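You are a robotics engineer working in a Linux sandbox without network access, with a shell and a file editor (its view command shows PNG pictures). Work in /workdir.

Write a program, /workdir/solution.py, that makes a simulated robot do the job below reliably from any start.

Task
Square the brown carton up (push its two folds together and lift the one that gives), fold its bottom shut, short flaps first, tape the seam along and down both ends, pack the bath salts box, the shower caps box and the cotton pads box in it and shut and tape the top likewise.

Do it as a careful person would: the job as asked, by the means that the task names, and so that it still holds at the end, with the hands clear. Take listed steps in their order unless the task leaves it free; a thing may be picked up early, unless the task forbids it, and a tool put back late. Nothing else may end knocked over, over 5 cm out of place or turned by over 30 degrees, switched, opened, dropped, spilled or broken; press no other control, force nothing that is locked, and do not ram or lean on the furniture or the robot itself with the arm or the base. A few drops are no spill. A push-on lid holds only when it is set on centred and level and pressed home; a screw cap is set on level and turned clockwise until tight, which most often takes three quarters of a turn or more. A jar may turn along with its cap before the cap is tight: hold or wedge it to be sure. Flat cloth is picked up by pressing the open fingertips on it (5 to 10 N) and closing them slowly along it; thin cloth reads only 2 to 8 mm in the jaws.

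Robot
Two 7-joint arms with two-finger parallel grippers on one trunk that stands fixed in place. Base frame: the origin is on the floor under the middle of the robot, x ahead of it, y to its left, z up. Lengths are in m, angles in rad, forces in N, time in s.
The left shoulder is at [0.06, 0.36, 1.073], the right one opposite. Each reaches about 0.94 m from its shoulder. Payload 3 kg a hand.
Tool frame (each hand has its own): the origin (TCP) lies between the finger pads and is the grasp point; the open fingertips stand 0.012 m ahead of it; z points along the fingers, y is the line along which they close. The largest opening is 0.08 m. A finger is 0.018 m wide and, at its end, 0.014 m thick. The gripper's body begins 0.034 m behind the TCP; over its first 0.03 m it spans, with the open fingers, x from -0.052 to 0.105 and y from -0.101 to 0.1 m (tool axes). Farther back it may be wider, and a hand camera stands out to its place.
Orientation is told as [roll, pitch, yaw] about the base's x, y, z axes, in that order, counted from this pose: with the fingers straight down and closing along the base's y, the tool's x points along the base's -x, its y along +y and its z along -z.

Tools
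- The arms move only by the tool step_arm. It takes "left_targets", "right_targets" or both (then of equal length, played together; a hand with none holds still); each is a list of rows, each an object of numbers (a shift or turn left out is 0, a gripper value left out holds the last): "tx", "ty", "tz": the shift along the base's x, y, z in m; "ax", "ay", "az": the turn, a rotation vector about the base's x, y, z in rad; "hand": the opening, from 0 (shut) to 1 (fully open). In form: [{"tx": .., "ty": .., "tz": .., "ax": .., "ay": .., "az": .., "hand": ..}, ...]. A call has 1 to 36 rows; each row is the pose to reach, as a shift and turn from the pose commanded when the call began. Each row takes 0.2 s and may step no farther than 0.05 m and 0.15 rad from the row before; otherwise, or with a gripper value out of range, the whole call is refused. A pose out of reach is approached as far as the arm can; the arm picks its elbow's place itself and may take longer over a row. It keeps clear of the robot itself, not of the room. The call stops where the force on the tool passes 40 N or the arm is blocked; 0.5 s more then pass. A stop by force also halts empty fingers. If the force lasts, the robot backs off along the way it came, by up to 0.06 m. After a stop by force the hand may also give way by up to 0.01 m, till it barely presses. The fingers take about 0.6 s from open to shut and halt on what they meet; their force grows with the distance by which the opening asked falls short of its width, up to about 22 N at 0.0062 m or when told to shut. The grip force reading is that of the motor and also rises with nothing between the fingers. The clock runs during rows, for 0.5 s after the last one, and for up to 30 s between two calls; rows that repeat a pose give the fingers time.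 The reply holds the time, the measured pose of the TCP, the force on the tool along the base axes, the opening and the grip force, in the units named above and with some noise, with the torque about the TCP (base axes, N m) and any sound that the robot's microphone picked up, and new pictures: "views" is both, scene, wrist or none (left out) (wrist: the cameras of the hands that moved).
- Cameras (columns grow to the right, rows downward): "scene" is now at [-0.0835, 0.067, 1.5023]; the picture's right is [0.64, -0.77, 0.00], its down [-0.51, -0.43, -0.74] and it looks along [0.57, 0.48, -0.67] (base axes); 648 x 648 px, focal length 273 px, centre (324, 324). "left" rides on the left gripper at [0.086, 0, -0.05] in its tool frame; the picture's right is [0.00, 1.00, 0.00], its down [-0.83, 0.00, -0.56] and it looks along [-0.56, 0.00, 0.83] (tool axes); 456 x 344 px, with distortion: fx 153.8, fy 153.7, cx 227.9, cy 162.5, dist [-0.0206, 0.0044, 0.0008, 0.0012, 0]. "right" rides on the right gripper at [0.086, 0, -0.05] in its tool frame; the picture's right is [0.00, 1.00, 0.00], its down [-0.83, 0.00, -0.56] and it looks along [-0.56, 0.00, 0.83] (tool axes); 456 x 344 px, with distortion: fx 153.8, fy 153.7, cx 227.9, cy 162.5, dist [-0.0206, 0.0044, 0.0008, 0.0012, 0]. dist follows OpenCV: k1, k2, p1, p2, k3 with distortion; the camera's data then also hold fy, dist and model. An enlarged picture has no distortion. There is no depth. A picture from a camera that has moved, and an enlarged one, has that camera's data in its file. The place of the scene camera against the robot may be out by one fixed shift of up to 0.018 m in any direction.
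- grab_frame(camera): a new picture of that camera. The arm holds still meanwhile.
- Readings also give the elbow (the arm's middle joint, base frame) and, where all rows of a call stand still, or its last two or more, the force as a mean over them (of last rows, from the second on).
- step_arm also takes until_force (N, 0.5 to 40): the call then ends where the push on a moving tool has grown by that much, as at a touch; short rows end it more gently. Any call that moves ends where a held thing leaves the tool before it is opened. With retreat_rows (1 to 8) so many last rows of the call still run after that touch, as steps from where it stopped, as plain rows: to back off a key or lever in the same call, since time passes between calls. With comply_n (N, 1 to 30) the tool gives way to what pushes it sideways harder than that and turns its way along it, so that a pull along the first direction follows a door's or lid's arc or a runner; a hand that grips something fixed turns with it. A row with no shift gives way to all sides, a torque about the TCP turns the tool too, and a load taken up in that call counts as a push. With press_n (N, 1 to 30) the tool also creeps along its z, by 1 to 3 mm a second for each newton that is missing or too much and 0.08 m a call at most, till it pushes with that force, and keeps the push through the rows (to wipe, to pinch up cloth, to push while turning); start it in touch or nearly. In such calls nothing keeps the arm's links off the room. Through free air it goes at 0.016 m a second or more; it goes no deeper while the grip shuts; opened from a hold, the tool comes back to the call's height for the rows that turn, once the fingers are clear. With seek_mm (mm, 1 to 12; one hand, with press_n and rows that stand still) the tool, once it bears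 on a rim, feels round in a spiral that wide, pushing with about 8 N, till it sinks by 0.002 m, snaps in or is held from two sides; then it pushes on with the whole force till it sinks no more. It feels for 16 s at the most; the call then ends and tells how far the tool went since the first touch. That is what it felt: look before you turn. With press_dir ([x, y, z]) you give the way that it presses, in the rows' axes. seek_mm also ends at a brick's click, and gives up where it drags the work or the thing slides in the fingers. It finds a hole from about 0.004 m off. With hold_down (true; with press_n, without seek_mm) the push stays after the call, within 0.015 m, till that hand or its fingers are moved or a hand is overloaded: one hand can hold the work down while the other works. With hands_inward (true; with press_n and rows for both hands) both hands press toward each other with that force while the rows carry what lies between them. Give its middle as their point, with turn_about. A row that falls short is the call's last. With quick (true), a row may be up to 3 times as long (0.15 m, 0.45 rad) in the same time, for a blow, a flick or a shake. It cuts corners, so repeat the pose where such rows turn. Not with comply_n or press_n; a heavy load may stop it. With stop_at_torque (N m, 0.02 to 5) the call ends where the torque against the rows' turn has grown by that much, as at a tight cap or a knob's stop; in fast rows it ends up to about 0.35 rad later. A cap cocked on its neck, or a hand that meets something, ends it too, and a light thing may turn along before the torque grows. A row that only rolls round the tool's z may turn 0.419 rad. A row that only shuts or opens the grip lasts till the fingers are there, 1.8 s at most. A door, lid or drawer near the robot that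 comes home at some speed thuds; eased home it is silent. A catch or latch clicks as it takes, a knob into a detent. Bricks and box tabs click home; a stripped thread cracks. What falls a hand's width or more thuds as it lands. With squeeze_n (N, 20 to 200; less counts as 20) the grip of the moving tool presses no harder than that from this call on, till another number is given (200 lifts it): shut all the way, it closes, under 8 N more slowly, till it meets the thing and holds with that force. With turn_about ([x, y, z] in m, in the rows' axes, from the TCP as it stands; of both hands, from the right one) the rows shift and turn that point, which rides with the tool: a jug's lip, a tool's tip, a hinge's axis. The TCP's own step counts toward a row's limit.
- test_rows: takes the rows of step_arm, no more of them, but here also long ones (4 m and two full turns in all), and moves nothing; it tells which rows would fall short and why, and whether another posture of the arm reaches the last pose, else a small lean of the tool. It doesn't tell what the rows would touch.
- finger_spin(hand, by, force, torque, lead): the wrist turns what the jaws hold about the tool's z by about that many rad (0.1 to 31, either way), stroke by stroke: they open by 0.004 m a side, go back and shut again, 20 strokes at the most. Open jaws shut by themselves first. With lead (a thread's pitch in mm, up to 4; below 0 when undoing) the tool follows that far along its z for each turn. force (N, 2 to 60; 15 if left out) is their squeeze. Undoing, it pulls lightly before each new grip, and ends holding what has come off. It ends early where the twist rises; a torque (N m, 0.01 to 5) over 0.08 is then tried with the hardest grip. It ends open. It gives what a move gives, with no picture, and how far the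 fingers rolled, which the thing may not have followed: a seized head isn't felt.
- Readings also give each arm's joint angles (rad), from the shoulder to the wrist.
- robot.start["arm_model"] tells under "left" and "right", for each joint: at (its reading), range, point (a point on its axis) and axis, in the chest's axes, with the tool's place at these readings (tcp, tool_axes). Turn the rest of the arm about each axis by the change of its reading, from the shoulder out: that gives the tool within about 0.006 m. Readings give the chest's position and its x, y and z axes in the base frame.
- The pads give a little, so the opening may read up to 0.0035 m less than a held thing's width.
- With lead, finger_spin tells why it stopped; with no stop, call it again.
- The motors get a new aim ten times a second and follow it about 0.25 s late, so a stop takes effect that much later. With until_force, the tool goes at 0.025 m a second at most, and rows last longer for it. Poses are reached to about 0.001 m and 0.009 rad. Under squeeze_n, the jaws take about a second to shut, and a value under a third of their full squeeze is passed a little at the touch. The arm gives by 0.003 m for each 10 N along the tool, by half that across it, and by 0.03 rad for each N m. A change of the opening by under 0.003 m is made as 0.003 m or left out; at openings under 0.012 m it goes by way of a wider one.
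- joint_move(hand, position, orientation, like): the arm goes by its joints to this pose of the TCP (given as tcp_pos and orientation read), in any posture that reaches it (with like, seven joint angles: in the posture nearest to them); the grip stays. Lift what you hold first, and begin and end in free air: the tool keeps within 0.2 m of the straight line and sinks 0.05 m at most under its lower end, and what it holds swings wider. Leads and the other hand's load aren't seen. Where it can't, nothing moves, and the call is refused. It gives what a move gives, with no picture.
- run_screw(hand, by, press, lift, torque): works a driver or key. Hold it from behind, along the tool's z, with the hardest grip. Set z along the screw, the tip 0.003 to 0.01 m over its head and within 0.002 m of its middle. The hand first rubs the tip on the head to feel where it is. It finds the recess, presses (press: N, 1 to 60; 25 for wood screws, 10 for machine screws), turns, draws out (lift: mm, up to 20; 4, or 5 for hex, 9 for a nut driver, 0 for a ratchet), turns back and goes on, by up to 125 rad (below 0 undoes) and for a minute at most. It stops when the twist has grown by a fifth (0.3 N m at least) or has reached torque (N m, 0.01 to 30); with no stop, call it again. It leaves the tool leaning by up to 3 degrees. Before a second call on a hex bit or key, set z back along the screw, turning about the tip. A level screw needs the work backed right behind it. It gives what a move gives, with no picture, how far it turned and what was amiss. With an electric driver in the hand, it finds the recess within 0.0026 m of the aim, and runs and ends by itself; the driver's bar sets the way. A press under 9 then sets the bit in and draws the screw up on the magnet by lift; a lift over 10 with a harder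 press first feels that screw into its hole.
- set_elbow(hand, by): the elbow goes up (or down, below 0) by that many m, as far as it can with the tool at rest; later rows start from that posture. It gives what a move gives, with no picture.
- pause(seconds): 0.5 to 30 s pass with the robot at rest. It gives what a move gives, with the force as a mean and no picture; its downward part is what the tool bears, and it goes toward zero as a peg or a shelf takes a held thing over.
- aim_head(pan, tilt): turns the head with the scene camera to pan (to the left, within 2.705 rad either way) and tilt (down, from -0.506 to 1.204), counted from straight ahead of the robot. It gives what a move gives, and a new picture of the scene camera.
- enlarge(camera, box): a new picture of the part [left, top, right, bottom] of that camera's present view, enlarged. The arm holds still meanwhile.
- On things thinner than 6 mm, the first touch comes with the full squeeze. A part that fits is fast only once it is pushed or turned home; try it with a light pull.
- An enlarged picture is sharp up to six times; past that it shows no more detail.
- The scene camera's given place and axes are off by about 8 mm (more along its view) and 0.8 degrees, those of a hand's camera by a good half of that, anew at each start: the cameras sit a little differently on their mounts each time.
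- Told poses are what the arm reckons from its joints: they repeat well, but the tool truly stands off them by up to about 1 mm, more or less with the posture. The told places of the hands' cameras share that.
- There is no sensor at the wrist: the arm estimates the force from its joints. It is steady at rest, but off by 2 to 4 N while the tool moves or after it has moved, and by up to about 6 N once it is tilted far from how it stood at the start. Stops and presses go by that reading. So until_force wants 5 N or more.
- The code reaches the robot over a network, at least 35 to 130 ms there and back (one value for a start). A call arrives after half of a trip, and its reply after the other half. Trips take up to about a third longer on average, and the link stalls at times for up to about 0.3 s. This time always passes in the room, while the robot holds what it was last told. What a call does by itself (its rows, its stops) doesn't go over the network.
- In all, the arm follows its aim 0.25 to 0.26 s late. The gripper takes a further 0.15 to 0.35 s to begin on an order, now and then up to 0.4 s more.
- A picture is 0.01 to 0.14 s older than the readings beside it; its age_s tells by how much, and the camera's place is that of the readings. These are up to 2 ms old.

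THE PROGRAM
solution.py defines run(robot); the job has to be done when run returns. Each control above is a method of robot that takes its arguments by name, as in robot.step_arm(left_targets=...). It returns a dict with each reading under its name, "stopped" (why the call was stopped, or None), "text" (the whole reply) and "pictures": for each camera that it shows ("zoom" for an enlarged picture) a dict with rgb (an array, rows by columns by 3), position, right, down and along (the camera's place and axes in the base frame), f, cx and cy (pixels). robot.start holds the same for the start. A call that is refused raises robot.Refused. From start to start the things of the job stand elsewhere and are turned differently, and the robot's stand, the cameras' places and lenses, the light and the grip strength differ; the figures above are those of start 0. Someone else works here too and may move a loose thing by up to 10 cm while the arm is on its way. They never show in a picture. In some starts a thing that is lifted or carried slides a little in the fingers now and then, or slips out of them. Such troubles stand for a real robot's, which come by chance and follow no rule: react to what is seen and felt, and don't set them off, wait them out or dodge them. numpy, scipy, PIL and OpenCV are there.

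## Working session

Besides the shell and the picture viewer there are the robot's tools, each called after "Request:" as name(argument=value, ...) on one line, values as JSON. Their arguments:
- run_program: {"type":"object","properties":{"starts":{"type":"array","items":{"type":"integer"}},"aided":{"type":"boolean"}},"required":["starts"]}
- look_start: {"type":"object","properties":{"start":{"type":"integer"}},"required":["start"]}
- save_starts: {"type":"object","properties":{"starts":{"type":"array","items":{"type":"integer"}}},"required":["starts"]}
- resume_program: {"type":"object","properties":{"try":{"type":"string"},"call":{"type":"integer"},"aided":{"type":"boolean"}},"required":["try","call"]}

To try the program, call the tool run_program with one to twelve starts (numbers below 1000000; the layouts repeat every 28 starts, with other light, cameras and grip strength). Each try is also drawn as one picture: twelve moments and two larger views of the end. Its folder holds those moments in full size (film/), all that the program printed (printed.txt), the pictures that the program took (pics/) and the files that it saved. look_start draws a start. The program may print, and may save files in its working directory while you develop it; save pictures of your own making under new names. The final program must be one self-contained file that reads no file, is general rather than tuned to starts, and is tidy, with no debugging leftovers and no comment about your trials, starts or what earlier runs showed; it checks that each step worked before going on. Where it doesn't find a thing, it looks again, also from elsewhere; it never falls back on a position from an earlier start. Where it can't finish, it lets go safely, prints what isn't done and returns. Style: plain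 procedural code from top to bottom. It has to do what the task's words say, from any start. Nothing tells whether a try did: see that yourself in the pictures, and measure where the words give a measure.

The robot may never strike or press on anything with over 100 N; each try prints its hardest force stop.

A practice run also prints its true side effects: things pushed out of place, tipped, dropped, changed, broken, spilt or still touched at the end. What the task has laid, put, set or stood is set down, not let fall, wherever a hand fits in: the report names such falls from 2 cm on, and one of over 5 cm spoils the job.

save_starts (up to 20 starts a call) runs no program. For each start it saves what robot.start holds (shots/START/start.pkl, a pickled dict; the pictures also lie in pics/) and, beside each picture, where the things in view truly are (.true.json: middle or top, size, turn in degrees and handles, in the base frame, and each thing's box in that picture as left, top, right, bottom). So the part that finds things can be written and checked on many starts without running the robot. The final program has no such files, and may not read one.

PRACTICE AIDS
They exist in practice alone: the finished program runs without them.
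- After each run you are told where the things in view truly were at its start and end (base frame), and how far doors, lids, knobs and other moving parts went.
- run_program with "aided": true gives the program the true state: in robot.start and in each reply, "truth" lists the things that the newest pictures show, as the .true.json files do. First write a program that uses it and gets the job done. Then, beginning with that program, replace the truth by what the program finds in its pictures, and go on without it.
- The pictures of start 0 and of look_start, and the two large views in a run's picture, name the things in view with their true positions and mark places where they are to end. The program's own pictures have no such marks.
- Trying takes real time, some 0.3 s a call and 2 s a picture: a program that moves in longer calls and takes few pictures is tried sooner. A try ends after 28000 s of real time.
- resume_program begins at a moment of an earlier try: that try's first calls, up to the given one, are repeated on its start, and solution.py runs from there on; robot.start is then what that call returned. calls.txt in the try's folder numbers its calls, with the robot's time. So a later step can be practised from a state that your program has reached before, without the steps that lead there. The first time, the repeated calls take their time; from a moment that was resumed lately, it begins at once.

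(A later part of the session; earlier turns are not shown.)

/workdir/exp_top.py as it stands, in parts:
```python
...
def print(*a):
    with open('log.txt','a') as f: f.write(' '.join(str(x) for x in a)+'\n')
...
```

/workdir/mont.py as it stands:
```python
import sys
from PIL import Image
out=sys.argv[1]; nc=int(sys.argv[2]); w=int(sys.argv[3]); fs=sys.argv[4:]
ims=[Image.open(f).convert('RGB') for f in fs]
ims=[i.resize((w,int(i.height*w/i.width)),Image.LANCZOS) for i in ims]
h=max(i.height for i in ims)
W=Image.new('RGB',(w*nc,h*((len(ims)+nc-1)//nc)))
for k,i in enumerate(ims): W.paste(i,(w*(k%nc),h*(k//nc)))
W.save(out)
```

View /workdir/runs/102_start118/film.png

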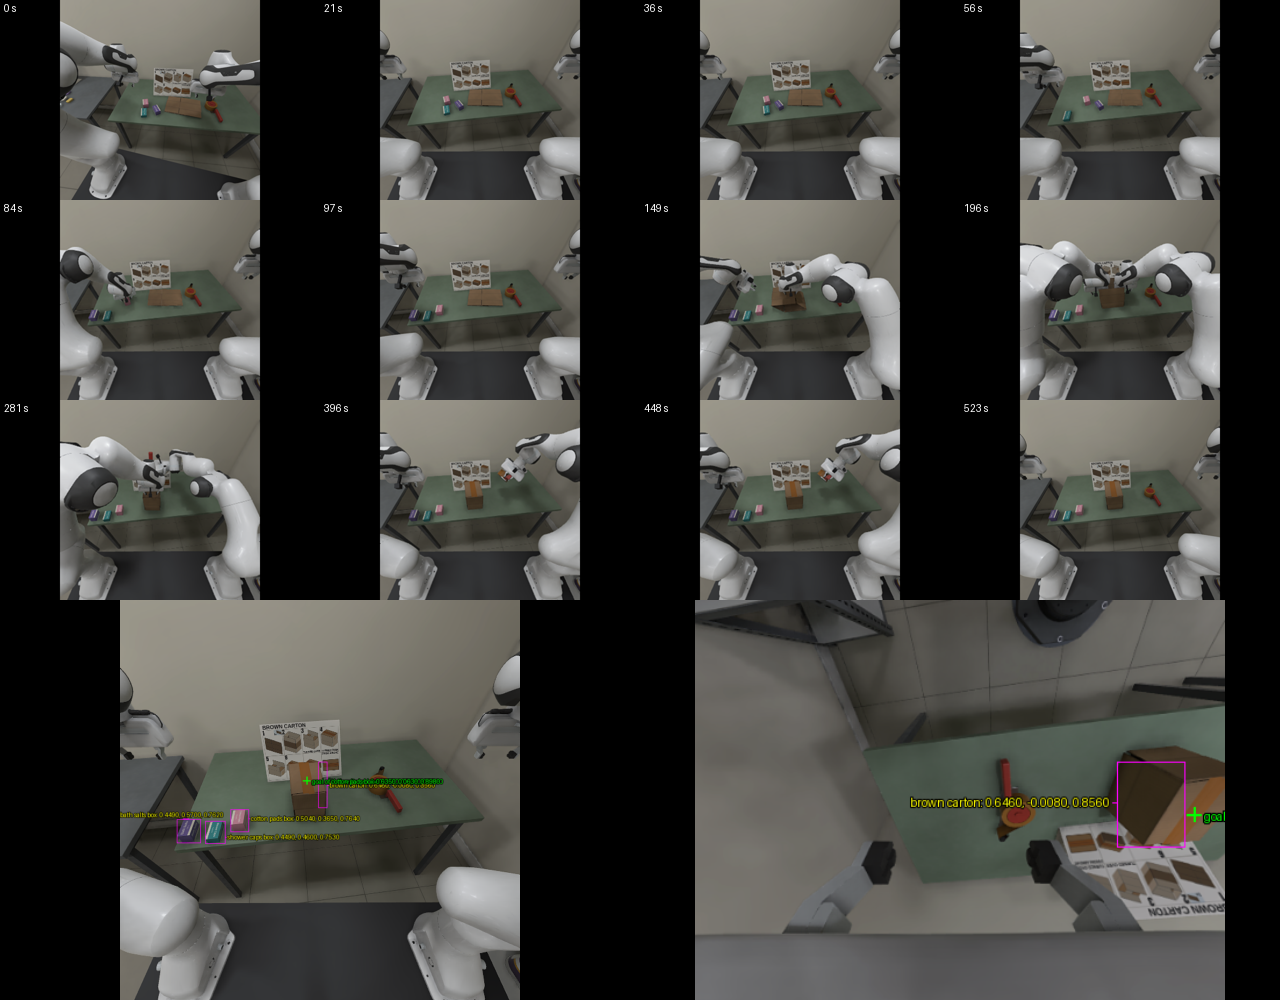

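```bash
cd /workdir && sed -n 125,279p runs/102_start118/calls.txt | cut -c1-150; ls runs/102_start118/pics | tail -40
```

```text
125 215.1 s step_arm
126 216.2 s step_arm
127 219.8 s step_arm
128 221.3 s set_elbow
129 221.4 s enlarge
130 225.9 s step_arm
131 229.5 s step_arm
132 231.1 s step_arm
133 237.6 s pause
134 239.4 s step_arm
135 243.4 s step_arm
136 244.6 s set_elbow
137 244.7 s enlarge
138 245.2 s enlarge
139 247.2 s step_arm
140 247.3 s enlarge
141 249.2 s step_arm
142 251.8 s step_arm
143 252.9 s step_arm
144 254.3 s step_arm
145 255.1 s step_arm
146 256.3 s step_arm
147 257.0 s step_arm
148 258.8 s step_arm
149 266.6 s step_arm
150 268.6 s step_arm
151 268.8 s enlarge
152 272.7 s step_arm
153 275.7 s step_arm
154 277.7 s step_arm
155 279.2 s step_arm
156 281.0 s step_arm
157 281.1 s grab_frame
158 282.9 s step_arm
159 285.5 s step_arm
160 287.9 s step_arm
161 290.4 s step_arm
162 291.8 s step_arm
163 293.4 s step_arm
164 300.4 s step_arm
165 304.3 s step_arm
166 306.1 s step_arm
167 309.3 s step_arm
168 315.6 s step_arm
169 317.0 s step_arm
170 317.8 s step_arm
171 318.6 s step_arm
172 319.3 s step_arm
173 321.7 s step_arm
174 326.1 s step_arm
175 327.8 s step_arm
176 330.8 s step_arm
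177 332.4 s step_arm
178 336.4 s step_arm
179 337.5 s set_elbow
180 337.5 s grab_frame
181 345.4 s step_arm
182 350.0 s step_arm
183 351.9 s step_arm
184 353.1 s step_arm
185 354.9 s step_arm
186 357.4 s step_arm
187 358.6 s set_elbow
188 358.7 s enlarge
189 359.3 s enlarge
190 359.6 s enlarge
191 360.1 s enlarge
192 362.2 s step_arm
193 362.2 s enlarge
194 364.3 s step_arm
195 366.9 s step_arm
196 368.0 s step_arm
197 369.4 s step_arm
198 370.2 s step_arm
199 371.4 s step_arm
200 372.1 s step_arm
201 373.9 s step_arm
202 381.8 s step_arm
203 383.7 s step_arm
204 383.8 s enlarge
205 386.3 s step_arm
206 387.7 s step_arm
207 388.6 s set_elbow
208 388.6 s grab_frame
209 396.5 s step_arm
210 401.9 s step_arm
211 403.8 s step_arm
212 405.0 s step_arm
213 406.8 s step_arm
214 409.3 s step_arm
215 410.3 s set_elbow
216 410.4 s enlarge
217 411.0 s enlarge
218 411.3 s enlarge
219 411.7 s enlarge
220 413.8 s step_arm
221 413.8 s enlarge
222 415.7 s step_arm
223 418.3 s step_arm
224 419.5 s step_arm
225 420.9 s step_arm
226 421.6 s step_arm
227 422.8 s step_arm
228 423.8 s step_arm
229 425.6 s step_arm
230 433.5 s step_arm
231 435.3 s step_arm
232 435.4 s enlarge
233 437.9 s step_arm
234 439.3 s step_arm
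235 440.2 s set_elbow
236 440.2 s grab_frame
237 448.2 s step_arm
238 453.5 s step_arm
239 455.5 s step_arm
240 456.7 s step_arm
241 458.4 s step_arm
242 461.0 s step_arm
243 462.0 s set_elbow
244 462.1 s enlarge
245 462.7 s enlarge
246 463.0 s enlarge
247 463.7 s enlarge
248 465.7 s step_arm
249 465.8 s enlarge
250 467.6 s step_arm
251 470.2 s step_arm
252 471.2 s step_arm
253 472.6 s step_arm
254 473.3 s step_arm
255 474.5 s step_arm
256 475.3 s step_arm
257 477.0 s step_arm
258 484.8 s step_arm
259 486.6 s step_arm
260 487.6 s set_elbow
261 487.7 s enlarge
262 490.5 s step_arm
263 491.8 s step_arm
264 492.8 s set_elbow
265 492.9 s grab_frame
266 500.9 s step_arm
267 506.5 s step_arm
268 508.6 s step_arm
269 509.8 s step_arm
270 511.7 s step_arm
271 514.2 s step_arm
272 515.2 s set_elbow
273 515.3 s enlarge
274 515.8 s enlarge
275 516.2 s enlarge
276 518.1 s step_arm
277 519.2 s step_arm
278 521.6 s step_arm
279 522.9 s set_elbow
227_zoom.json
227_zoom.png
239_zoom.json
239_zoom.png
243_right.json
243_right.png
252_zoom.json
252_zoom.png
253_zoom.json
253_zoom.png
254_zoom.json
254_zoom.png
255_zoom.json
255_zoom.png
257_zoom.json
257_zoom.png
269_zoom.json
269_zoom.png
273_right.json
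273_right.png
282_zoom.json
282_zoom.png
283_zoom.json
283_zoom.png
284_zoom.json
284_zoom.png
285_zoom.json
285_zoom.png
287_zoom.json
287_zoom.png
300_zoom.json
300_zoom.png
304_right.json
304_right.png
313_zoom.json
313_zoom.png
314_zoom.json
314_zoom.png
315_zoom.json
315_zoom.png
```

```bash
cd /workdir && cat src/b_vision.py
```

```text
# ---------------------------------------------------------------- vision

def corrected(picture, error):
    """The picture with its camera shifted by error[:3] and turned by error[3:] (rad)."""
    rotation = Rotation.from_rotvec(error[3:])
    axes = {axis: rotation.apply(picture[axis]) for axis in ("right", "down", "along")}
    return {**picture, **axes, "position": picture["position"] + error[:3]}


def project(picture, points):
    sights = np.asarray(points) - picture["position"]
    flat = np.stack([sights @ picture["right"], sights @ picture["down"]], -1) / (sights @ picture["along"])[..., None]
    return flat * picture["f"] + (picture["cx"], picture["cy"])


def photograph(control, camera, **arguments):
    """A new picture; the scene camera's place is corrected by its calibration."""
    (picture,) = call(control, camera=camera, **arguments)["pictures"].values()
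    return {**corrected(picture, job.camera_error * (camera == "scene")), "camera": camera}


def look_round(camera="scene"):
    job.overview[camera] = photograph("grab_frame", camera)
    return job.overview[camera]


def look_at(point, radius, camera="scene"):
    """An enlarged picture of what lies within a radius of a point."""
    whole = job.overview[camera]
    size = np.array(whole["rgb"].shape[1::-1])
    depth = (point - whole["position"]) @ whole["along"]
    half = np.clip(radius * whole["f"] / depth, size.max() / 12, size.min() / 2)
    middle = np.clip(project(whole, point), half, size - half)
    return photograph("enlarge", camera, box=np.concatenate([middle - half, middle + half]).tolist())


def sample(picture, values, points):
    """What a map of the picture's size holds where a grid of points appears."""
    pixels = (project(picture, points) - 0.5).astype(np.float32)
    return cv2.remap(values, pixels, None, cv2.INTER_LINEAR)


def tint(picture):
    logs = np.log(cv2.GaussianBlur(picture["rgb"].astype(np.float32), (0, 0), 1.0) + 3)
    return logs[..., ::2] - logs[..., 1:2]


def evidence(picture, *names, rest=0.0):
    """A map that is 1 on the named things' colours, -1 on the table's and `rest` elsewhere."""
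    tints = tint(picture) - job.table_tint[picture["camera"]]
    distances = np.linalg.norm(tints[:, :, None] - list(TINTS), axis=3)
    named = np.isin(list(TINTS.values()), names)[distances.argmin(2)]
    return np.float32(np.where(named, 1, np.where(distances[..., 0] < 0.1, -1, rest)))


def silhouette(picture, parts):
    """The mask of a shape, which is a list of convex parts given by their corners."""
    mask = np.zeros(picture["rgb"].shape[:2], np.uint8)
    for part in parts:
        corners = np.round((project(picture, part) - 0.5) * 16).astype(np.int32)
        cv2.fillConvexPoly(mask, cv2.convexHull(corners), 1, shift=4)
    return mask


def fit(picture, signs, shape, guess, spread):
    """The values near a guess for which shape(*values) covers the most evidence, and its mean there."""
    def misfit(steps):
        mask = silhouette(picture, shape(*(guess + steps * spread)))
        return 2 * steps @ steps - cv2.mean(signs, mask)[0] * cv2.countNonZero(mask)

    steps = np.zeros(len(guess))
    for size in (1.0, -1.0, 0.5, -0.2):
        simplex = np.vstack([steps, steps + size * np.eye(len(steps))])
        options = {"initial_simplex": simplex, "xatol": 0.02, "fatol": 5, "maxfev": 60 * len(steps)}
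        steps = minimize(misfit, steps, method="Nelder-Mead", options=options).x
    values = guess + steps * spread
    return values, cv2.mean(signs, silhouette(picture, shape(*values)))[0]


def table_grid():
    xs, ys = np.meshgrid(np.arange(0.25, 1.15, 0.005), np.arange(-1.0, 1.0, 0.005), indexing="ij")
    return np.dstack([xs, ys, np.full_like(xs, job.table)])


def map_table():
    """Find the table's tint, and for each point of the grid how far it lies inside the table's edge."""
    picture = look_round()
    tints = sample(picture, tint(picture), table_grid())
    middle = tints[40:130, 60:340].reshape(-1, 2)
    green = -middle.sum(1)
    low, high = np.percentile(green, (70, 90))
    job.table_tint["scene"] = np.median(middle[(green >= low) & (green <= high)], axis=0)
    top = np.uint8(np.linalg.norm(cv2.blur(tints, (3, 3)) - job.table_tint["scene"], axis=2) < 0.08)
    top = cv2.morphologyEx(top, cv2.MORPH_OPEN, np.ones((7, 7), np.uint8))
    outlines = cv2.findContours(top, cv2.RETR_EXTERNAL, cv2.CHAIN_APPROX_SIMPLE)[0]
    outlines = [outline for outline in outlines if cv2.contourArea(outline) > 2000]
    if not outlines:
        raise Trouble("the table is not to be seen")
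    top = cv2.fillConvexPoly(np.zeros_like(top), cv2.convexHull(np.vstack(outlines)), 1)
    top[4:] &= top[:-4].copy()              # the board's front face looks like more of the top
    paper = np.uint8(sample(picture, evidence(picture, "white"), table_grid()) > 0.5)
    paper = cv2.morphologyEx(paper * top, cv2.MORPH_OPEN, np.ones((3, 3), np.uint8))
    paper = cv2.morphologyEx(paper, cv2.MORPH_CLOSE, np.ones((5, 5), np.uint8))
    job.top = top.copy()
    for outline in cv2.findContours(paper, cv2.RETR_EXTERNAL, cv2.CHAIN_APPROX_SIMPLE)[0]:
        if cv2.contourArea(outline) > 1000: # the leaflet
            cv2.drawContours(top, [cv2.convexHull(outline)], 0, 0, 11)
            cv2.fillConvexPoly(top, cv2.convexHull(outline), 0)
    job.inside = cv2.distanceTransform(top, cv2.DIST_L2, 5) * 0.005


def match_hand_cameras():
    """Find the table's tint in the hands' cameras too."""
    for hand in SIDE:
        picture = look_round(hand)
        tints = sample(picture, tint(picture), table_grid())
        job.table_tint[hand] = np.median(tints[(job.inside > 0.02) & tints.any(2)], axis=0)


def spot_colour(name, size, camera):
    """Roughly where on the table the largest patch of a thing's colour lies, and how full that patch is."""
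    picture = look_round(camera)
    patch = sample(picture, np.maximum(evidence(picture, name), 0), table_grid() + Z * size[2] / 2) * job.top
    patch = cv2.GaussianBlur(patch, (0, 0), size[1] / 3 / 0.005)
    labels = cv2.connectedComponents(np.uint8(patch >= patch.max() / 2))[1]
    return table_grid()[labels == labels.flat[patch.argmax()]].mean(0), patch.max()


def fit_lying(picture, signs, parts, near, yaws):
    """The best pose on the table of a rigid shape anywhere in a picture, and how well it fits."""
    def shape(x, y, yaw):
        return [apply(level(x, y, job.table, yaw), part) for part in parts]

    def small(image):
        return cv2.resize(np.float32(image), None, fx=0.25, fy=0.25, interpolation=cv2.INTER_AREA)

    origin = np.array([*near, job.table])
    pixels_per_metre = (project(picture, origin + 0.01 * np.array([X, Y])) - project(picture, origin)).T / 0.01
    field, trials = np.pad(small(signs), 60), []
    for yaw in yaws:
        scores = cv2.matchTemplate(field, small(silhouette(picture, shape(*near, yaw))), cv2.TM_CCORR)
        _, score, _, corner = cv2.minMaxLoc(scores)
        trials.append((score, *(near + np.linalg.solve(pixels_per_metre, 4 * (np.array(corner) - 60))), yaw))
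    (x, y, yaw), quality = fit(picture, signs, shape, np.array(max(trials)[1:]), (0.008, 0.008, 8))
    return level(x, y, job.table, yaw), quality


def find(name, parts, size, near=None, period=180, least=0.4):
    """Look for a thing lying on the table. Gives its pose and the picture.

    It is sought near where it was seen, then everywhere, then with the arms aside, then from each hand.
    """
    for attempt, camera in enumerate(("scene", "scene", "scene", "left", "right")):
        if attempt == 2:
            clear_view()
            least -= 0.1
        middle = near[:3, 3] if near is not None and attempt == 0 else spot_colour(name, size, camera)[0]
        picture = look_at(np.array([*middle[:2], job.table]), 0.1 + size[0] / 2, camera)
        pose, quality = fit_lying(picture, evidence(picture, name), parts, middle[:2], range(0, period, 10))
        if quality > least:
            return pose, picture
    raise Trouble(f"the {name} is not to be seen")


def block(size):
    return (CUBE + Z / 2) * size


def disc(middle, radius):
    angles = np.arange(0, 360, 15)
    return middle + radius * (np.outer(cos(angles), X) + np.outer(sin(angles), Y))


def find_box(name, near=None):
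    return find(name, [block(BOXES[name])], BOXES[name], near)[0]


def find_gun(near=None):
    """The lying tape gun, told by its red handle and hub. Upside down, its side plate hides most of the hub."""
    handle, hub = HANDLE + CUBE * HANDLE_SIZE, disc(ROLL + 0.0247 * Z, 0.037)
    ways = [(shift(z=GUN_HEIGHT), hub, 0.8),
            (shift(z=GUN_HEIGHT) @ turn(X, 180) @ turn(Y, 4), hub[hub[:, 1] > 0.027] * (1, 1, -1), 0.6)]
    for lie, hub_seen, least in ways[::1 if near is None or near[2, 2] > 0 else -1]:
        with suppress(Trouble):
            parts = [apply(lie, handle), apply(lie, hub_seen)]
            return find("tape gun", parts, (0.2, 0.12, 0.08), near, 360, least)[0] @ lie
    raise Trouble("the tape gun is not to be seen")


def find_held_gun():
    """How the upright tape gun sits in the right hand, told by its handle: it can slide and pivot between the pads."""
    def sitting(along, deeper, pivot):
        return shift(along, 0, deeper) @ turn(Y, pivot) @ inverse(GUN_GRASP)

    def shape(*slide):
        free_end = HANDLE - 0.0137 * X + CUBE * (0.1, 0.014, 0.032)
        core = HANDLE + 0.03 * X + CUBE * (HANDLE_SIZE[0], 0.012, 0.012)
        return [apply(measured("right") @ sitting(*slide), part) for part in (free_end, core)]

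    picture = look_at(measured("right")[:3, 3], 0.17)
    signs = cv2.morphologyEx(evidence(picture, "tape gun", rest=-1), cv2.MORPH_CLOSE, np.ones((15, 1), np.uint8))
    slide, quality = fit(picture, signs, shape, np.zeros(3), (0.006, 0.006, 4))
    if quality < 0.4 or abs(slide[0]) > 0.025:
        raise Trouble("the tape gun does not sit in the hand")
    job.held = sitting(*slide)


def follow_slide():
    """Whether the tape gun has slid far between the fingers. If so, note how far: the hand's camera sees its end."""
    picture = look_round("right")
    stations = np.arange(0.04, 0.125, 0.003)
    edge = HANDLE - np.multiply(HANDLE_SIZE, (0.5, 0, 0.5)) + np.outer(stations, X)
    signs = evidence(picture, "tape gun", "cotton pads box")        # sheen makes it pink
    red = sample(picture, signs, apply(measured("right") @ inverse(GUN_GRASP), [edge]))[0] > 0
    if slid := not red[:3].any():
        job.held = inverse(GUN_GRASP) @ shift(stations[red].min(initial=stations[-1]))
    return slid


def find_blank(near=None):
    """The middle of the flat carton, with x toward the fold that gives: the wide upper panel's side."""
    def shape(x, y, yaw):
        wide, narrow = block((LONG, BLANK[1], CARD)), block((SHORT, BLANK[1] - 2 * CARD, CARD))
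        panels = [wide - X * SHORT / 2, narrow + (LONG / 2, 0, CARD / 2),
                  wide + (SHORT / 2, 0, BLANK[2] - CARD), narrow + (-LONG / 2, 0, BLANK[2] / 2)]
        return [apply(level(x, y, job.table, yaw), panel) for panel in panels]

    def slot_contrast(pose):
        along = np.concatenate([np.linspace(-0.11, -0.055, 20), np.linspace(0.055, 0.11, 20)])
        strip = [[(x + (SHORT - LONG) / 2, y, BLANK[2]) for y in along] for x in np.linspace(-0.01, 0.01, 21)]
        return np.ptp(sample(picture, np.float32(picture["rgb"][..., 0]), apply(pose, strip)).mean(1))

    rough, picture = find("carton", [block(BLANK)], BLANK, near, least=0.85)
    rough = max((rough, rough @ turn(Z, 180)), key=slot_contrast)
    guess = np.array([*rough[:2, 3], heading(rough)])
    (x, y, yaw), _ = fit(picture, evidence(picture, "carton", rest=-0.5), shape, guess, (0.004, 0.004, 2))
    return level(x, y, job.table, yaw)


def find_tube(near, angle):
    """The carton as it lies on a long wall: the middle of that wall, and how far it has opened."""
    def shape(x, y, yaw, opened):
        rise = SHORT * np.array([cos(opened), 0, sin(opened)]) + 2 * CARD * Z
        floor = block((LONG + CARD, BLANK[1], 0))
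        return [apply(level(x, y, job.table, yaw), np.vstack([floor, floor + rise]))]

    return fit_carton(shape, near, [angle], [10])


def find_carton(near, end, short=0, long=0):
    """The standing carton: its pose and how far its two short and two long upper flaps lean inward."""
    def shape(x, y, yaw, skew, *flaps):
        pose = level(x, y, job.table, yaw) @ rigid((0, 0, 0), np.column_stack([X, Y + X * sin(skew), Z]))
        parts = [block((LONG, SHORT + 2 * CARD, RIM[end])),
                 block((LONG + 2 * CARD, SHORT, RIM[end] - 2 * CARD)) + CARD * Z]
        for wall, angle in zip((0, 180, 90, -90), flaps):
            out, width, height = (SHORT, LONG, RIM[end]) if wall % 180 else (LONG, SHORT, RIM[end] - CARD)
            hinge = turn(Z, wall) @ shift((out + CARD) / 2, 0, height)
            parts.append(apply(hinge @ turn(Y, -angle), block((CARD, width - CARD, FLAP))))
        return [apply(pose, part) for part in parts]

    pose, angles = fit_carton(shape, near, [0, short, short, long, long], [4, 20, 20, 15, 15])
    return pose, angles[1:3], angles[3:]


def note_backdrop(blank):
    """Remember what looks like card but isn't the carton, such as the drawings on the leaflet."""
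    picture = job.overview["scene"]
    brown = np.uint8(evidence(picture, "carton", "tape") > 0)
    brown[silhouette(picture, [apply(blank, block(BLANK + 0.03))]) > 0] = 0
    job.backdrop = np.float32(cv2.dilate(brown, np.ones((3, 3), np.uint8)))


def rays(picture):
    """For each pixel, a point that it sees."""
    rows, columns = np.indices(picture["rgb"].shape[:2])[..., None] + 0.5
    across = (columns - picture["cx"]) * picture["right"] + (rows - picture["cy"]) * picture["down"]
    return picture["position"] + picture["along"] + across / picture["f"]


def fit_carton(shape, near, angles, spreads):
    """The pose near a guess, and the angles, for which shape(x, y, yaw, *angles) covers the card that is seen."""
    for attempt in range(2):
        if attempt:
            clear_view()
        picture = look_at(near[:3, 3] + 0.1 * Z, 0.25)
        guess = np.array([*near[:2, 3], heading(near), *angles])
        signs = evidence(picture, "carton", "tape", rest=-0.5)
        signs *= 1 - sample(job.overview["scene"], job.backdrop, rays(picture))
        values, quality = fit(picture, signs, shape, guess, [0.015, 0.015, 6, *spreads])
        if quality > 0.55:
            return level(*values[:2], job.table, values[2]), values[3:]
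    raise Trouble("the carton does not stand as it should")


def seam_is_taped(end):
    """Whether tape shows all along the seam and on the near wall: it is less blue than the card beside it."""
    picture = look_at(apply(job.carton, RIM[end] * Z), 0.17)
    stations = [(x, RIM[end] + CARD / 2) for x in np.linspace(-0.09, 0.09, 9)]
    stations += [(-LONG / 2 - CARD, RIM[end] - depth) for depth in (0.018, 0.033)]
    points = [[(x, y, z) for y in (-0.05, -0.01, 0.01, 0.05)] for x, z in stations]
    blue = sample(picture, tint(picture), apply(job.carton, points))[..., 1]
    return min(blue @ (0.5, -0.5, -0.5, 0.5)) > 0.15
```

```bash
cd /workdir && ls runs/102_start118/pics | grep png | tail -32 | tr '\n' ' '; cat off.py; cat peek.py; cat mk.sh; cat src/a_base.py | sed -n 1,80p
```

```text
144_zoom.png 155_zoom.png 164_zoom.png 165_zoom.png 167_zoom.png 180_zoom.png 187_right.png 213_right.png 222_zoom.png 223_zoom.png 224_zoom.png 225_zoom.png 227_zoom.png 239_zoom.png 243_right.png 252_zoom.png 253_zoom.png 254_zoom.png 255_zoom.png 257_zoom.png 269_zoom.png 273_right.png 282_zoom.png 283_zoom.png 284_zoom.png 285_zoom.png 287_zoom.png 300_zoom.png 304_right.png 313_zoom.png 314_zoom.png 315_zoom.png # offline helpers: tries(), zoom(dir,n), replies(dir), state(dir)
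import glob,json,pickle,os,sys,numpy as np,cv2
exec(''.join(open(f).read() for f in sorted(glob.glob('/workdir/src/*.py'))))
def replies(d):
    R={}
    with open(d+'/replies.pkl','rb') as f:
        while 1:
            try: r=pickle.load(f); R[r['n']]=r
            except EOFError: return R
def state(d):
    f=max(glob.glob(d+'/state*.pkl'),key=lambda s:int(s.split('state')[1][:-4])); vars(job).clear(); vars(job).update(pickle.load(open(f,'rb')))
def zoom(d,n):
    ns=[int(l.split()[0]) for l in open(d+'/calls.txt') if l.split()[-1]=='enlarge']
    f=sorted(glob.glob(d+'/pics/*_zoom.png'))[ns.index(n)]; j=json.load(open(f[:-3]+'json'))
    p={k:np.array(j[k],float) for k in('position','right','down','along')}; p.update({k:j[k] for k in('f','cx','cy')}); p['rgb']=cv2.imread(f)[...,::-1].copy()
    return corrected(p,job.camera_error)
import numpy as np
def run(robot):
    s=robot.start
    print('STOP',s.get('stopped'))
    print('\n'.join(l[:200] for l in s['text'].split('\n') if l.startswith(('right_','heard','time'))))
    r=robot.grab_frame(camera='scene')
    for t in r.get('truth',[]):
        if 'gun' in t['name']: print(t)
    robot.enlarge(camera='scene',box=[300,120,600,420])
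    robot.grab_frame(camera='right')
#!/bin/bash
# mk.sh final | mk.sh LAST [FIRST trydir]
cd /workdir; cat src/*.py > solution.py
[ "$1" = final ] && exit
python3 - "$@" <<'P'
import sys,pickle
a=sys.argv[1:]; st=''
if len(a)>1:
    b=open(f'runs/{a[2]}/state{a[1]}.pkl','rb').read(); st=__import__('zlib').compress(b).hex(); print('resume',a[2],'call',pickle.loads(b)['n'])
open('solution.py','a').write(open('dev.py').read()+f'FIRST,LAST={a[1] if st else 0},{a[0]}\nSTATE="{st}"\n')
P
"""Set up a flat carton, tape its bottom, pack three boxes into it, then shut and tape its top.

Lengths are in metres, angles in degrees, poses are 4 x 4 matrices in the base frame.
Things are found by fitting their known shapes to their colours in the scene camera,
which is first calibrated on the two hands. The table's height is found by touch.
"""
import itertools
import re
from contextlib import suppress
from types import SimpleNamespace

import cv2
import numpy as np
from scipy.optimize import least_squares, minimize
from scipy.spatial.transform import Rotation

X, Y, Z = np.eye(3)
CUBE = np.array(list(itertools.product((-0.5, 0.5), repeat=3)))

# The robot.
SIDE = {"left": 1, "right": -1}
DOWN = np.diag([-1.0, 1.0, -1.0, 1.0])      # fingers down, hand camera toward the robot
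TIP = 0.012                                 # fingertips ahead of the TCP
WRIST = 0.2                                 # the wrist behind the TCP
FINGER = 0.009                              # half a finger's width
JAWS = 0.08                                 # largest opening
REACH = 0.775                               # from a shoulder, with the fingers down
FAR_REACH = 0.9                             # with the fingers leaning outward
CREEP = 0.002                               # a row's step at which a hand meets things softly
MARK = (0.0922, 0.0, -0.0659)               # middle of the hand camera's black housing
MARK_SIZE, MARK_TILT = 0.024, -34.2

# The carton. Its frame lies on the table, with x along the long walls.
LONG, SHORT, FLAP, CARD = 0.21, 0.14, 0.071, 0.004
BLANK = np.array([LONG + SHORT, 0.238, 0.013])     # folded flat
RIM = {"bottom": 0.167, "top": 0.098}       # height of the long flaps' hinges with that end up

# The boxes.
BOXES = {
    "bath salts box": (0.085, 0.05, 0.05),
    "shower caps box": (0.09, 0.052, 0.032),
    "cotton pads box": (0.08, 0.054, 0.054),
}

# The tape gun. Its frame lies in its middle, with x toward the nose and z up as it lies.
GUN_HEIGHT = 0.0295
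ROLL, ROLL_RADIUS = np.array([0.037, 0.009, 0.0]), 0.054
ROLLER, ROLLER_RADIUS = np.array([0.141, -0.05, 0.0]), 0.0125
HANDLE, HANDLE_SIZE = np.array([-0.0887, -0.016, 0.002]), (0.1274, 0.018, 0.029)
GUN_GRASP = np.array([[-1, 0, 0, -0.026], [0, 1, 0, -0.016], [0, 0, -1, -0.004], [0, 0, 0, 1]])
GUN_TAIL = np.array([[-1, 0, 0, -0.13], [0, 1, 0, -0.016], [0, 0, -1, 0.002], [0, 0, 0, 1]])

# Tints as (log red/green, log blue/green), counted from the table's own.
TINTS = {
    (0.0, 0.0): "table",
    (0.14, 0.16): "white",
    (0.35, -0.16): "carton",
    (0.27, 0.58): "bath salts box",
    (-0.6, 0.16): "shower caps box",
    (0.48, 0.26): "cotton pads box",
    (1.15, 0.04): "tape gun",
    (1.15, -0.5): "tape gun",
    (0.59, -0.65): "tape",
    (0.59, -1.1): "tape",
}

job = SimpleNamespace()                     # the robot, and what has been measured so far


class Trouble(Exception):
    """A step did not work."""


class Slipped(Trouble):
    """A thing has left the hand that held it."""


# ---------------------------------------------------------------- geometry

def sin(angle):
```

```bash
cd /workdir && P=runs/102_start118/pics && python3 mont.py pics/m.png 3 430 $P/180_zoom.png $P/187_right.png $P/213_right.png $P/222_zoom.png $P/224_zoom.png $P/239_zoom.png $P/243_right.png $P/269_zoom.png $P/300_zoom.png && echo ok
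```

```text
ok
```

View /workdir/pics/m.png

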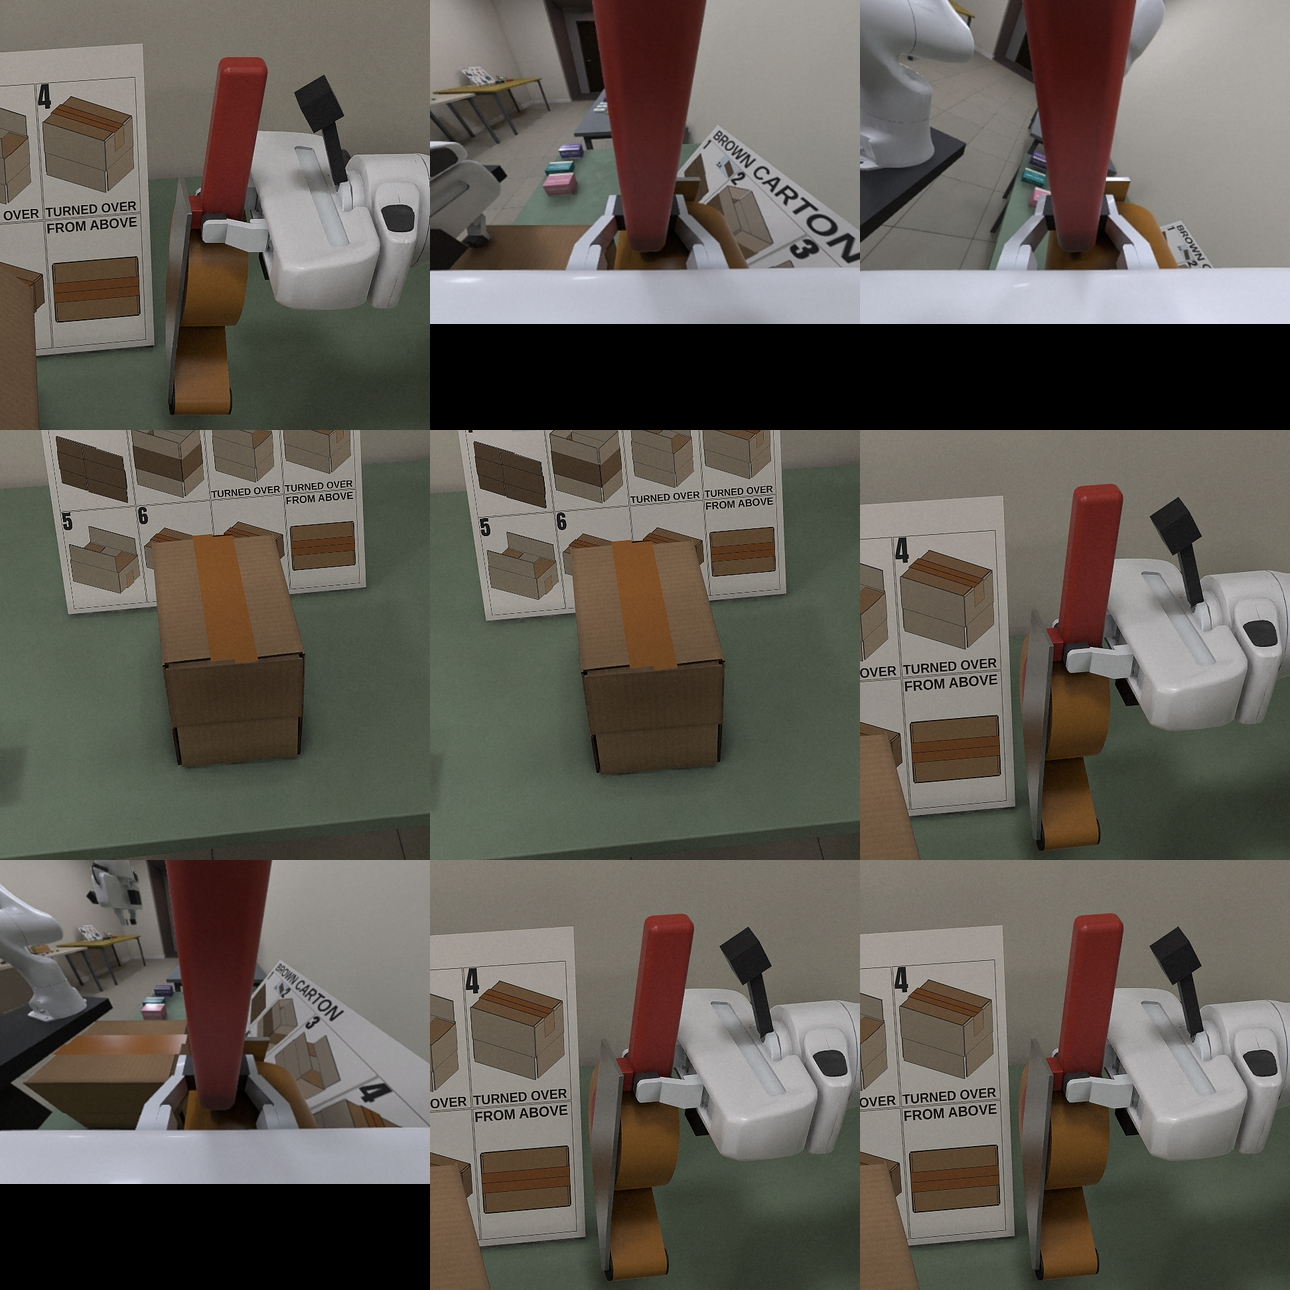

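```bash
cd /workdir && cat > peek2.py <<'E'
import numpy as np
def run(robot):
    s=robot.start
    print('STOP',s.get('stopped'))
    print(s['text'][:1500])
    r=robot.grab_frame(camera='scene')
    for t in r.get('truth',[]):
        if 'gun' in t['name'] or t['name']=='brown carton' or 'inside' in t['name']: print({k:t[k] for k in t if k!='box'})
    robot.enlarge(camera='scene',box=[200,120,500,420])
E
cp peek2.py solution.py; sed -n 80,330p src/a_base.py
```

```text
def sin(angle):
    return np.sin(np.radians(angle))


def cos(angle):
    return np.cos(np.radians(angle))


def wrap(angle, period=360):
    return (angle + period / 2) % period - period / 2


def rigid(point, rotation):
    pose = np.eye(4)
    pose[:3, :3], pose[:3, 3] = rotation, point
    return pose


def shift(x=0.0, y=0.0, z=0.0):
    return rigid((x, y, z), np.eye(3))


def turn(axis, angle):
    return rigid((0, 0, 0), Rotation.from_rotvec(np.multiply(axis, angle), degrees=True).as_matrix())


def level(x, y, z, yaw):
    return shift(x, y, z) @ turn(Z, yaw)


def inverse(pose):
    return np.linalg.inv(pose)


def apply(pose, points):
    return np.asarray(points, float) @ pose[:3, :3].T + pose[:3, 3]


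def heading(pose):
    return np.degrees(np.arctan2(pose[1, 0], pose[0, 0]))


def change(start, end):
    """The shift and the rotation vector (rad) that lead from one pose to another."""
    return end[:3, 3] - start[:3, 3], Rotation.from_matrix(end[:3, :3] @ start[:3, :3].T).as_rotvec()


def close_to(pose, goal, distance):
    return np.all(np.linalg.norm(change(pose, goal), axis=1) < (distance, 0.2))


def between(start, end, part):
    way, swing = change(start, end)
    return rigid(start[:3, 3] + way * part, Rotation.from_rotvec(swing * part).as_matrix() @ start[:3, :3])


def raised(pose, height):
    return shift(z=height) @ pose


def tips(x, y, z, yaw=0.0, lean=0.0):
    """The tool's pose with its fingertips at a point; a positive lean lowers the hand camera."""
    return level(x, y, z, yaw) @ turn(Y, -lean) @ DOWN @ shift(z=-TIP)


def from_shoulder(hand, points):
    return np.asarray(points)[..., :2] - (0.06, 0.36 * SIDE[hand])


def stretch(hand, points):
    return np.linalg.norm(from_shoulder(hand, points), axis=-1)


def away(hand, point):
    """The level direction from a shoulder to a point."""
    return np.append(from_shoulder(hand, point), 0) / stretch(hand, point)


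# ---------------------------------------------------------------- motion

def call(control, **arguments):
    try:
        reply = getattr(job.robot, control)(**arguments)
    except job.robot.Refused as refusal:
        raise Trouble(f"{control} was refused: {refusal}") from refusal
    if "left_tcp_pos" in reply:
        job.reading = reply
    job.heard += " ".join(line for line in reply["text"].splitlines() if line.startswith("heard"))
    return reply


def measured(hand):
    rotation = Rotation.from_euler("xyz", job.reading[hand + "_orientation"]).as_matrix()
    return rigid(job.reading[hand + "_tcp_pos"], rotation) @ DOWN


def force(hand):
    return np.array(job.reading[hand + "_force"])


def opening(hand):
    return job.reading[hand + "_opening"]


def gripping(hand):
    return job.reading[hand + "_finger_force"] > 4 and opening(hand) > 0.015


def move(left=None, right=None, jaws=None, step=0.04, swing=0.13, spare=2, **options):
    """Lead one hand or both through poses, in step. Tells whether a touch ended the move.

    step (m) and swing (rad) are the most that one row may cover. After a jolt on meeting or on leaving
    something hard, or when a load has slid but is still held, a move goes on `spare` times.
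    """
    ways = {hand: [job.aim[hand], *np.reshape(way, (-1, 4, 4))]
            for hand, way in zip(SIDE, (left, right)) if way is not None}
    loaded = [hand for hand in ways if jaws is None and gripping(hand)]
    poses = []
    for leg in range(max(len(way) for way in ways.values()) - 1):
        legs = {hand: (way + way[-1:] * (leg + 1))[leg:leg + 2] for hand, way in ways.items()}
        sizes = np.linalg.norm([change(*ends) for ends in legs.values()], axis=2) / (step, swing)
        count = max(1, int(np.ceil(sizes.max() - 1e-6)))
        poses += [{hand: between(*ends, (i + 1) / count) for hand, ends in legs.items()} for i in range(count)]
    for first in range(0, len(poses), 36):
        part = poses[first:first + 36]
        targets = {hand + "_targets": [row(job.aim[hand], pose[hand], jaws) for pose in part] for hand in ways}
        reply = call("step_arm", **targets, **options)
        job.aim.update(part[-1])
        if reply["stopped"] or "out of reach" in reply["text"]:
            take_bearings(ways)
            why = reply["stopped"] or "a pose is out of reach"
            if not all(map(gripping, loaded)):
                raise Slipped(why)
            stop, meeting = re.search(r"row (\d+).*(passed its limit|left the tool)", why), step <= 0.012
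            if "as much as was asked" in why or ("passed its limit" in why and "until_force" in options):
                return True
            if not (stop and spare and (meeting or stop[1] == "1" or stop[2] == "left the tool")):
                raise Trouble(why)
            rest = {hand: [pose[hand] for pose in poses[first + int(stop[1]) - 1:]] for hand in ways}
            return move(**rest, jaws=jaws, step=CREEP if meeting else step, swing=swing, spare=spare - 1, **options)
    return False


def row(start, end, jaws):
    values = dict(zip(("tx", "ty", "tz", "ax", "ay", "az"), np.concatenate(change(start, end)).tolist()))
    return values if jaws is None else {**values, "hand": float(jaws)}


def move_both(pairs, **options):
    """Lead both hands through (left, right) pairs of poses."""
    return move(*zip(*pairs), **options)


def move_one(hand, way, **options):
    return move(**{hand: way}, **options)


def set_jaws(hand, jaws, **options):
    move_one(hand, job.aim[hand], jaws=jaws, step=0.01, **options)


def take_bearings(hands):
    """Count further moves from the measured poses; the hands must be at rest and touch nothing."""
    job.aim.update({hand: measured(hand) for hand in hands})


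def lift_elbow(hand):
    """Bring an elbow back up if it has sunk to one side."""
    wrist, elbow = from_shoulder(hand, [apply(job.aim[hand], -WRIST * Z), job.reading[hand + "_elbow"]])
    if abs(np.linalg.det([wrist, elbow])) > 0.07 * np.linalg.norm(wrist):
        call("set_elbow", hand=hand, by=0.2)


def withdraw(rests):
    """Take hands up and then to poses of rest, with their elbows up and out of the scene camera's view."""
    move(**{hand: [raised(job.aim[hand], max(0.0, job.table + 0.27 - job.aim[hand][2, 3])), rest, rest, rest]
            for hand, rest in rests.items()})
    for hand in rests:
        lift_elbow(hand)
    take_bearings(rests)


def stand_aside(hands=tuple(SIDE)):
    withdraw({hand: job.spot @ tips(-0.13, 0.38 * SIDE[hand], 0.34) for hand in hands})


def clear_view():
    withdraw({hand: tips(0.43, 0.5 * side, 1.15) for hand, side in SIDE.items()})
```

Request:
resume_program(try="102_start118", call=205, aided=true)

```text
start 118: the program ran to its end; ended at 386 s after 2 calls; force stops 0; side effects: tape gun is still touched; picture: runs/103_start118/film.png
truly, at the start (base frame, m): brown carton middle [0.694, 0.019, 0.739], turned -92.0 degrees; bath salts box middle [0.562, 0.199, 0.762], turned 38.0 degrees; brown carton inside top [0.651, 0.02, 0.81], turned -92.0 degrees; shower caps box middle [0.512, 0.308, 0.753], turned -162.0 degrees; cotton pads box middle [0.621, 0.327, 0.764], turned -157.0 degrees; brown carton back bottom flap middle [0.605, -0.119, 0.747], turned to 0.0 degrees (shut 90.0, open 0.0); brown carton back wall middle [0.689, -0.121, 0.747], turned to 178.0 degrees (shut 90.0, open 0.0); brown carton front bottom flap middle [0.61, 0.021, 0.739], turned to 0.0 degrees (shut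 90.0, open 0.0); brown carton left bottom flap middle [0.615, 0.056, 0.745], turned to 0.0 degrees (shut 90.0, open 0.0); red tape gun middle [0.699, -0.334, 0.766], turned 11.0 degrees; brown carton back top flap middle [0.773, -0.124, 0.747], turned to 0.0 degrees (shut 90.0, open 0.0); brown carton left wall middle [0.695, 0.054, 0.745], turned to 2.0 degrees (shut 90.0, open 0.0)
truly, at the end (base frame, m): brown carton middle [0.646, -0.008, 0.856], turned 9.0 degrees; bath salts box middle [0.449, 0.57, 0.762], turned 7.0 degrees; brown carton inside top [0.635, 0.063, 0.898], turned 9.0 degrees; shower caps box middle [0.449, 0.46, 0.753], turned -173.0 degrees; cotton pads box middle [0.504, 0.365, 0.764], turned -173.0 degrees; red tape gun middle [0.839, -0.038, 0.979], turned 139.0 degrees; brown carton right bottom flap middle [0.708, 0.076, 0.899], turned to 92.5 degrees (shut 90.0, open 0.0); brown carton right wall middle [0.744, 0.08, 0.856], turned to 87.2 degrees (shut 90.0, open 0.0); brown carton front bottom flap middle [0.64, 0.028, 0.904], turned to 90.4 degrees (shut 90.0, open 0.0); leaflet middle [0.913, 0.097, 0.87], turned -82.0 degrees; brown carton back bottom flap middle [0.636, 0.1, 0.904], turned to 90.4 degrees (shut 90.0, open 0.0); brown carton right top flap middle [0.744, 0.08, 0.776], turned to 0.0 degrees (shut 90.0, open 0.0); brown carton left bottom flap middle [0.568, 0.051, 0.898], turned to 93.9 degrees (shut 90.0, open 0.0); brown carton front top flap middle [0.646, -0.007, 0.772], turned to 1.5 degrees (shut 90.0, open 0.0); brown carton back wall middle [0.63, 0.135, 0.856], turned to 92.8 degrees (shut 90.0, open 0.0); brown carton left wall middle [0.532, 0.047, 0.856], turned to 87.2 degrees (shut 90.0, open 0.0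)
truly, parts that move: brown carton back bottom flap turns from 90 (shut) to 0 (open) degrees: 0 at the start, 0 to 90.4 on the way, 90.4 at the end; brown carton back wall turns from 90 (shut) to 0 (open) degrees: 178 at the start, 46.8 to 178 on the way, 92.8 at the end; brown carton front bottom flap turns from 90 (shut) to 0 (open) degrees: 0 at the start, 0 to 90.5 on the way, 90.4 at the end; brown carton left bottom flap turns from 90 (shut) to 0 (open) degrees: 0 at the start, 0 to 155.5 on the way, 93.9 at the end; brown carton back top flap turns from 90 (shut) to 0 (open) degrees: 0 at the start, 0 to 1.2 on the way, 0.8 at the end; brown carton left wall turns from 90 (shut) to 0 (open) degrees: 2 at the start, 2 to 133.2 on the way, 87.2 at the end; brown carton left top flap turns from 90 (shut) to 0 (open) degrees: 0 at the start, 0 to 0 on the way, -0 at the end; brown carton front top flap turns from 90 (shut) to 0 (open) degrees: 0 at the start, -0.1 to 1.8 on the way, 1.5 at the end
STOP None
time_s: 386.3
left_tcp_pos: [0.4503, 0.4386, 1.089]
left_orientation: [-0.004, 0.002, 0.124]
left_force: [-1.2, 0.2, -0.3]
left_wrist_torque: [0.05, -0.05, 0.02]
left_opening: 0.048
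left_finger_force: 0.0
left_joint angles: [-2.843, 0.527, 2.691, 2.496, -0.239, 1.141, 0.129]
left_elbow: [-0.0201, 0.422, 1.3831]
right_tcp_pos: [0.8221, -0.0377, 1.0076]
right_orientation: [-2.512, 1.561, 2.358]
right_force: [3.3, -3.2, -3.1]
right_wrist_torque: [0.05, -0.09, 0.55]
right_opening: 0.0218
right_finger_force: 33.8
right_joint angles: [0.068, 1.381, 0.304, 0.48, 1.283, 1.52, 1.307]
right_elbow: [0.3831, -0.313, 1.055]
right hand out of reach, approached as far as the arm can: row 8 (row 8: the arm is stretched; short by 0.01 m and 0.0 rad)
right joints allow a turn about the tool's z of: [0.698, -4.887]
chest position: [0.0001, -0.0001, 1.073]
chest axes: [[1.0, 0.0, -0.0001], [0.0, 1.0, 0.0001], [0.0001, -0.0001, 1.0]]
head pan, tilt: [-0.002, 0.799]
{'name': 'brown carton', 'centre': [0.646, -0.008, 0.856], 'size': [0.21, 0.096, 0.004], 'yaw': 9.0, 'tilt': 90, 'foot_top_z': [0.808, 0.904]}
{'name': 'brown carton inside', 'top': [0.635, 0.063, 0.898], 'size': [0.198, 0.128], 'yaw': 9.0}
{'name': 'red tape gun', 'centre': [0.839, -0.038, 0.979], 'size': [0.307, 0.125, 0.058], 'yaw': 139.0, 'tilt': 90, 'foot_top_z': [0.825, 1.133], 'handles': [[0.823, -0.041, 1.073]]}
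```

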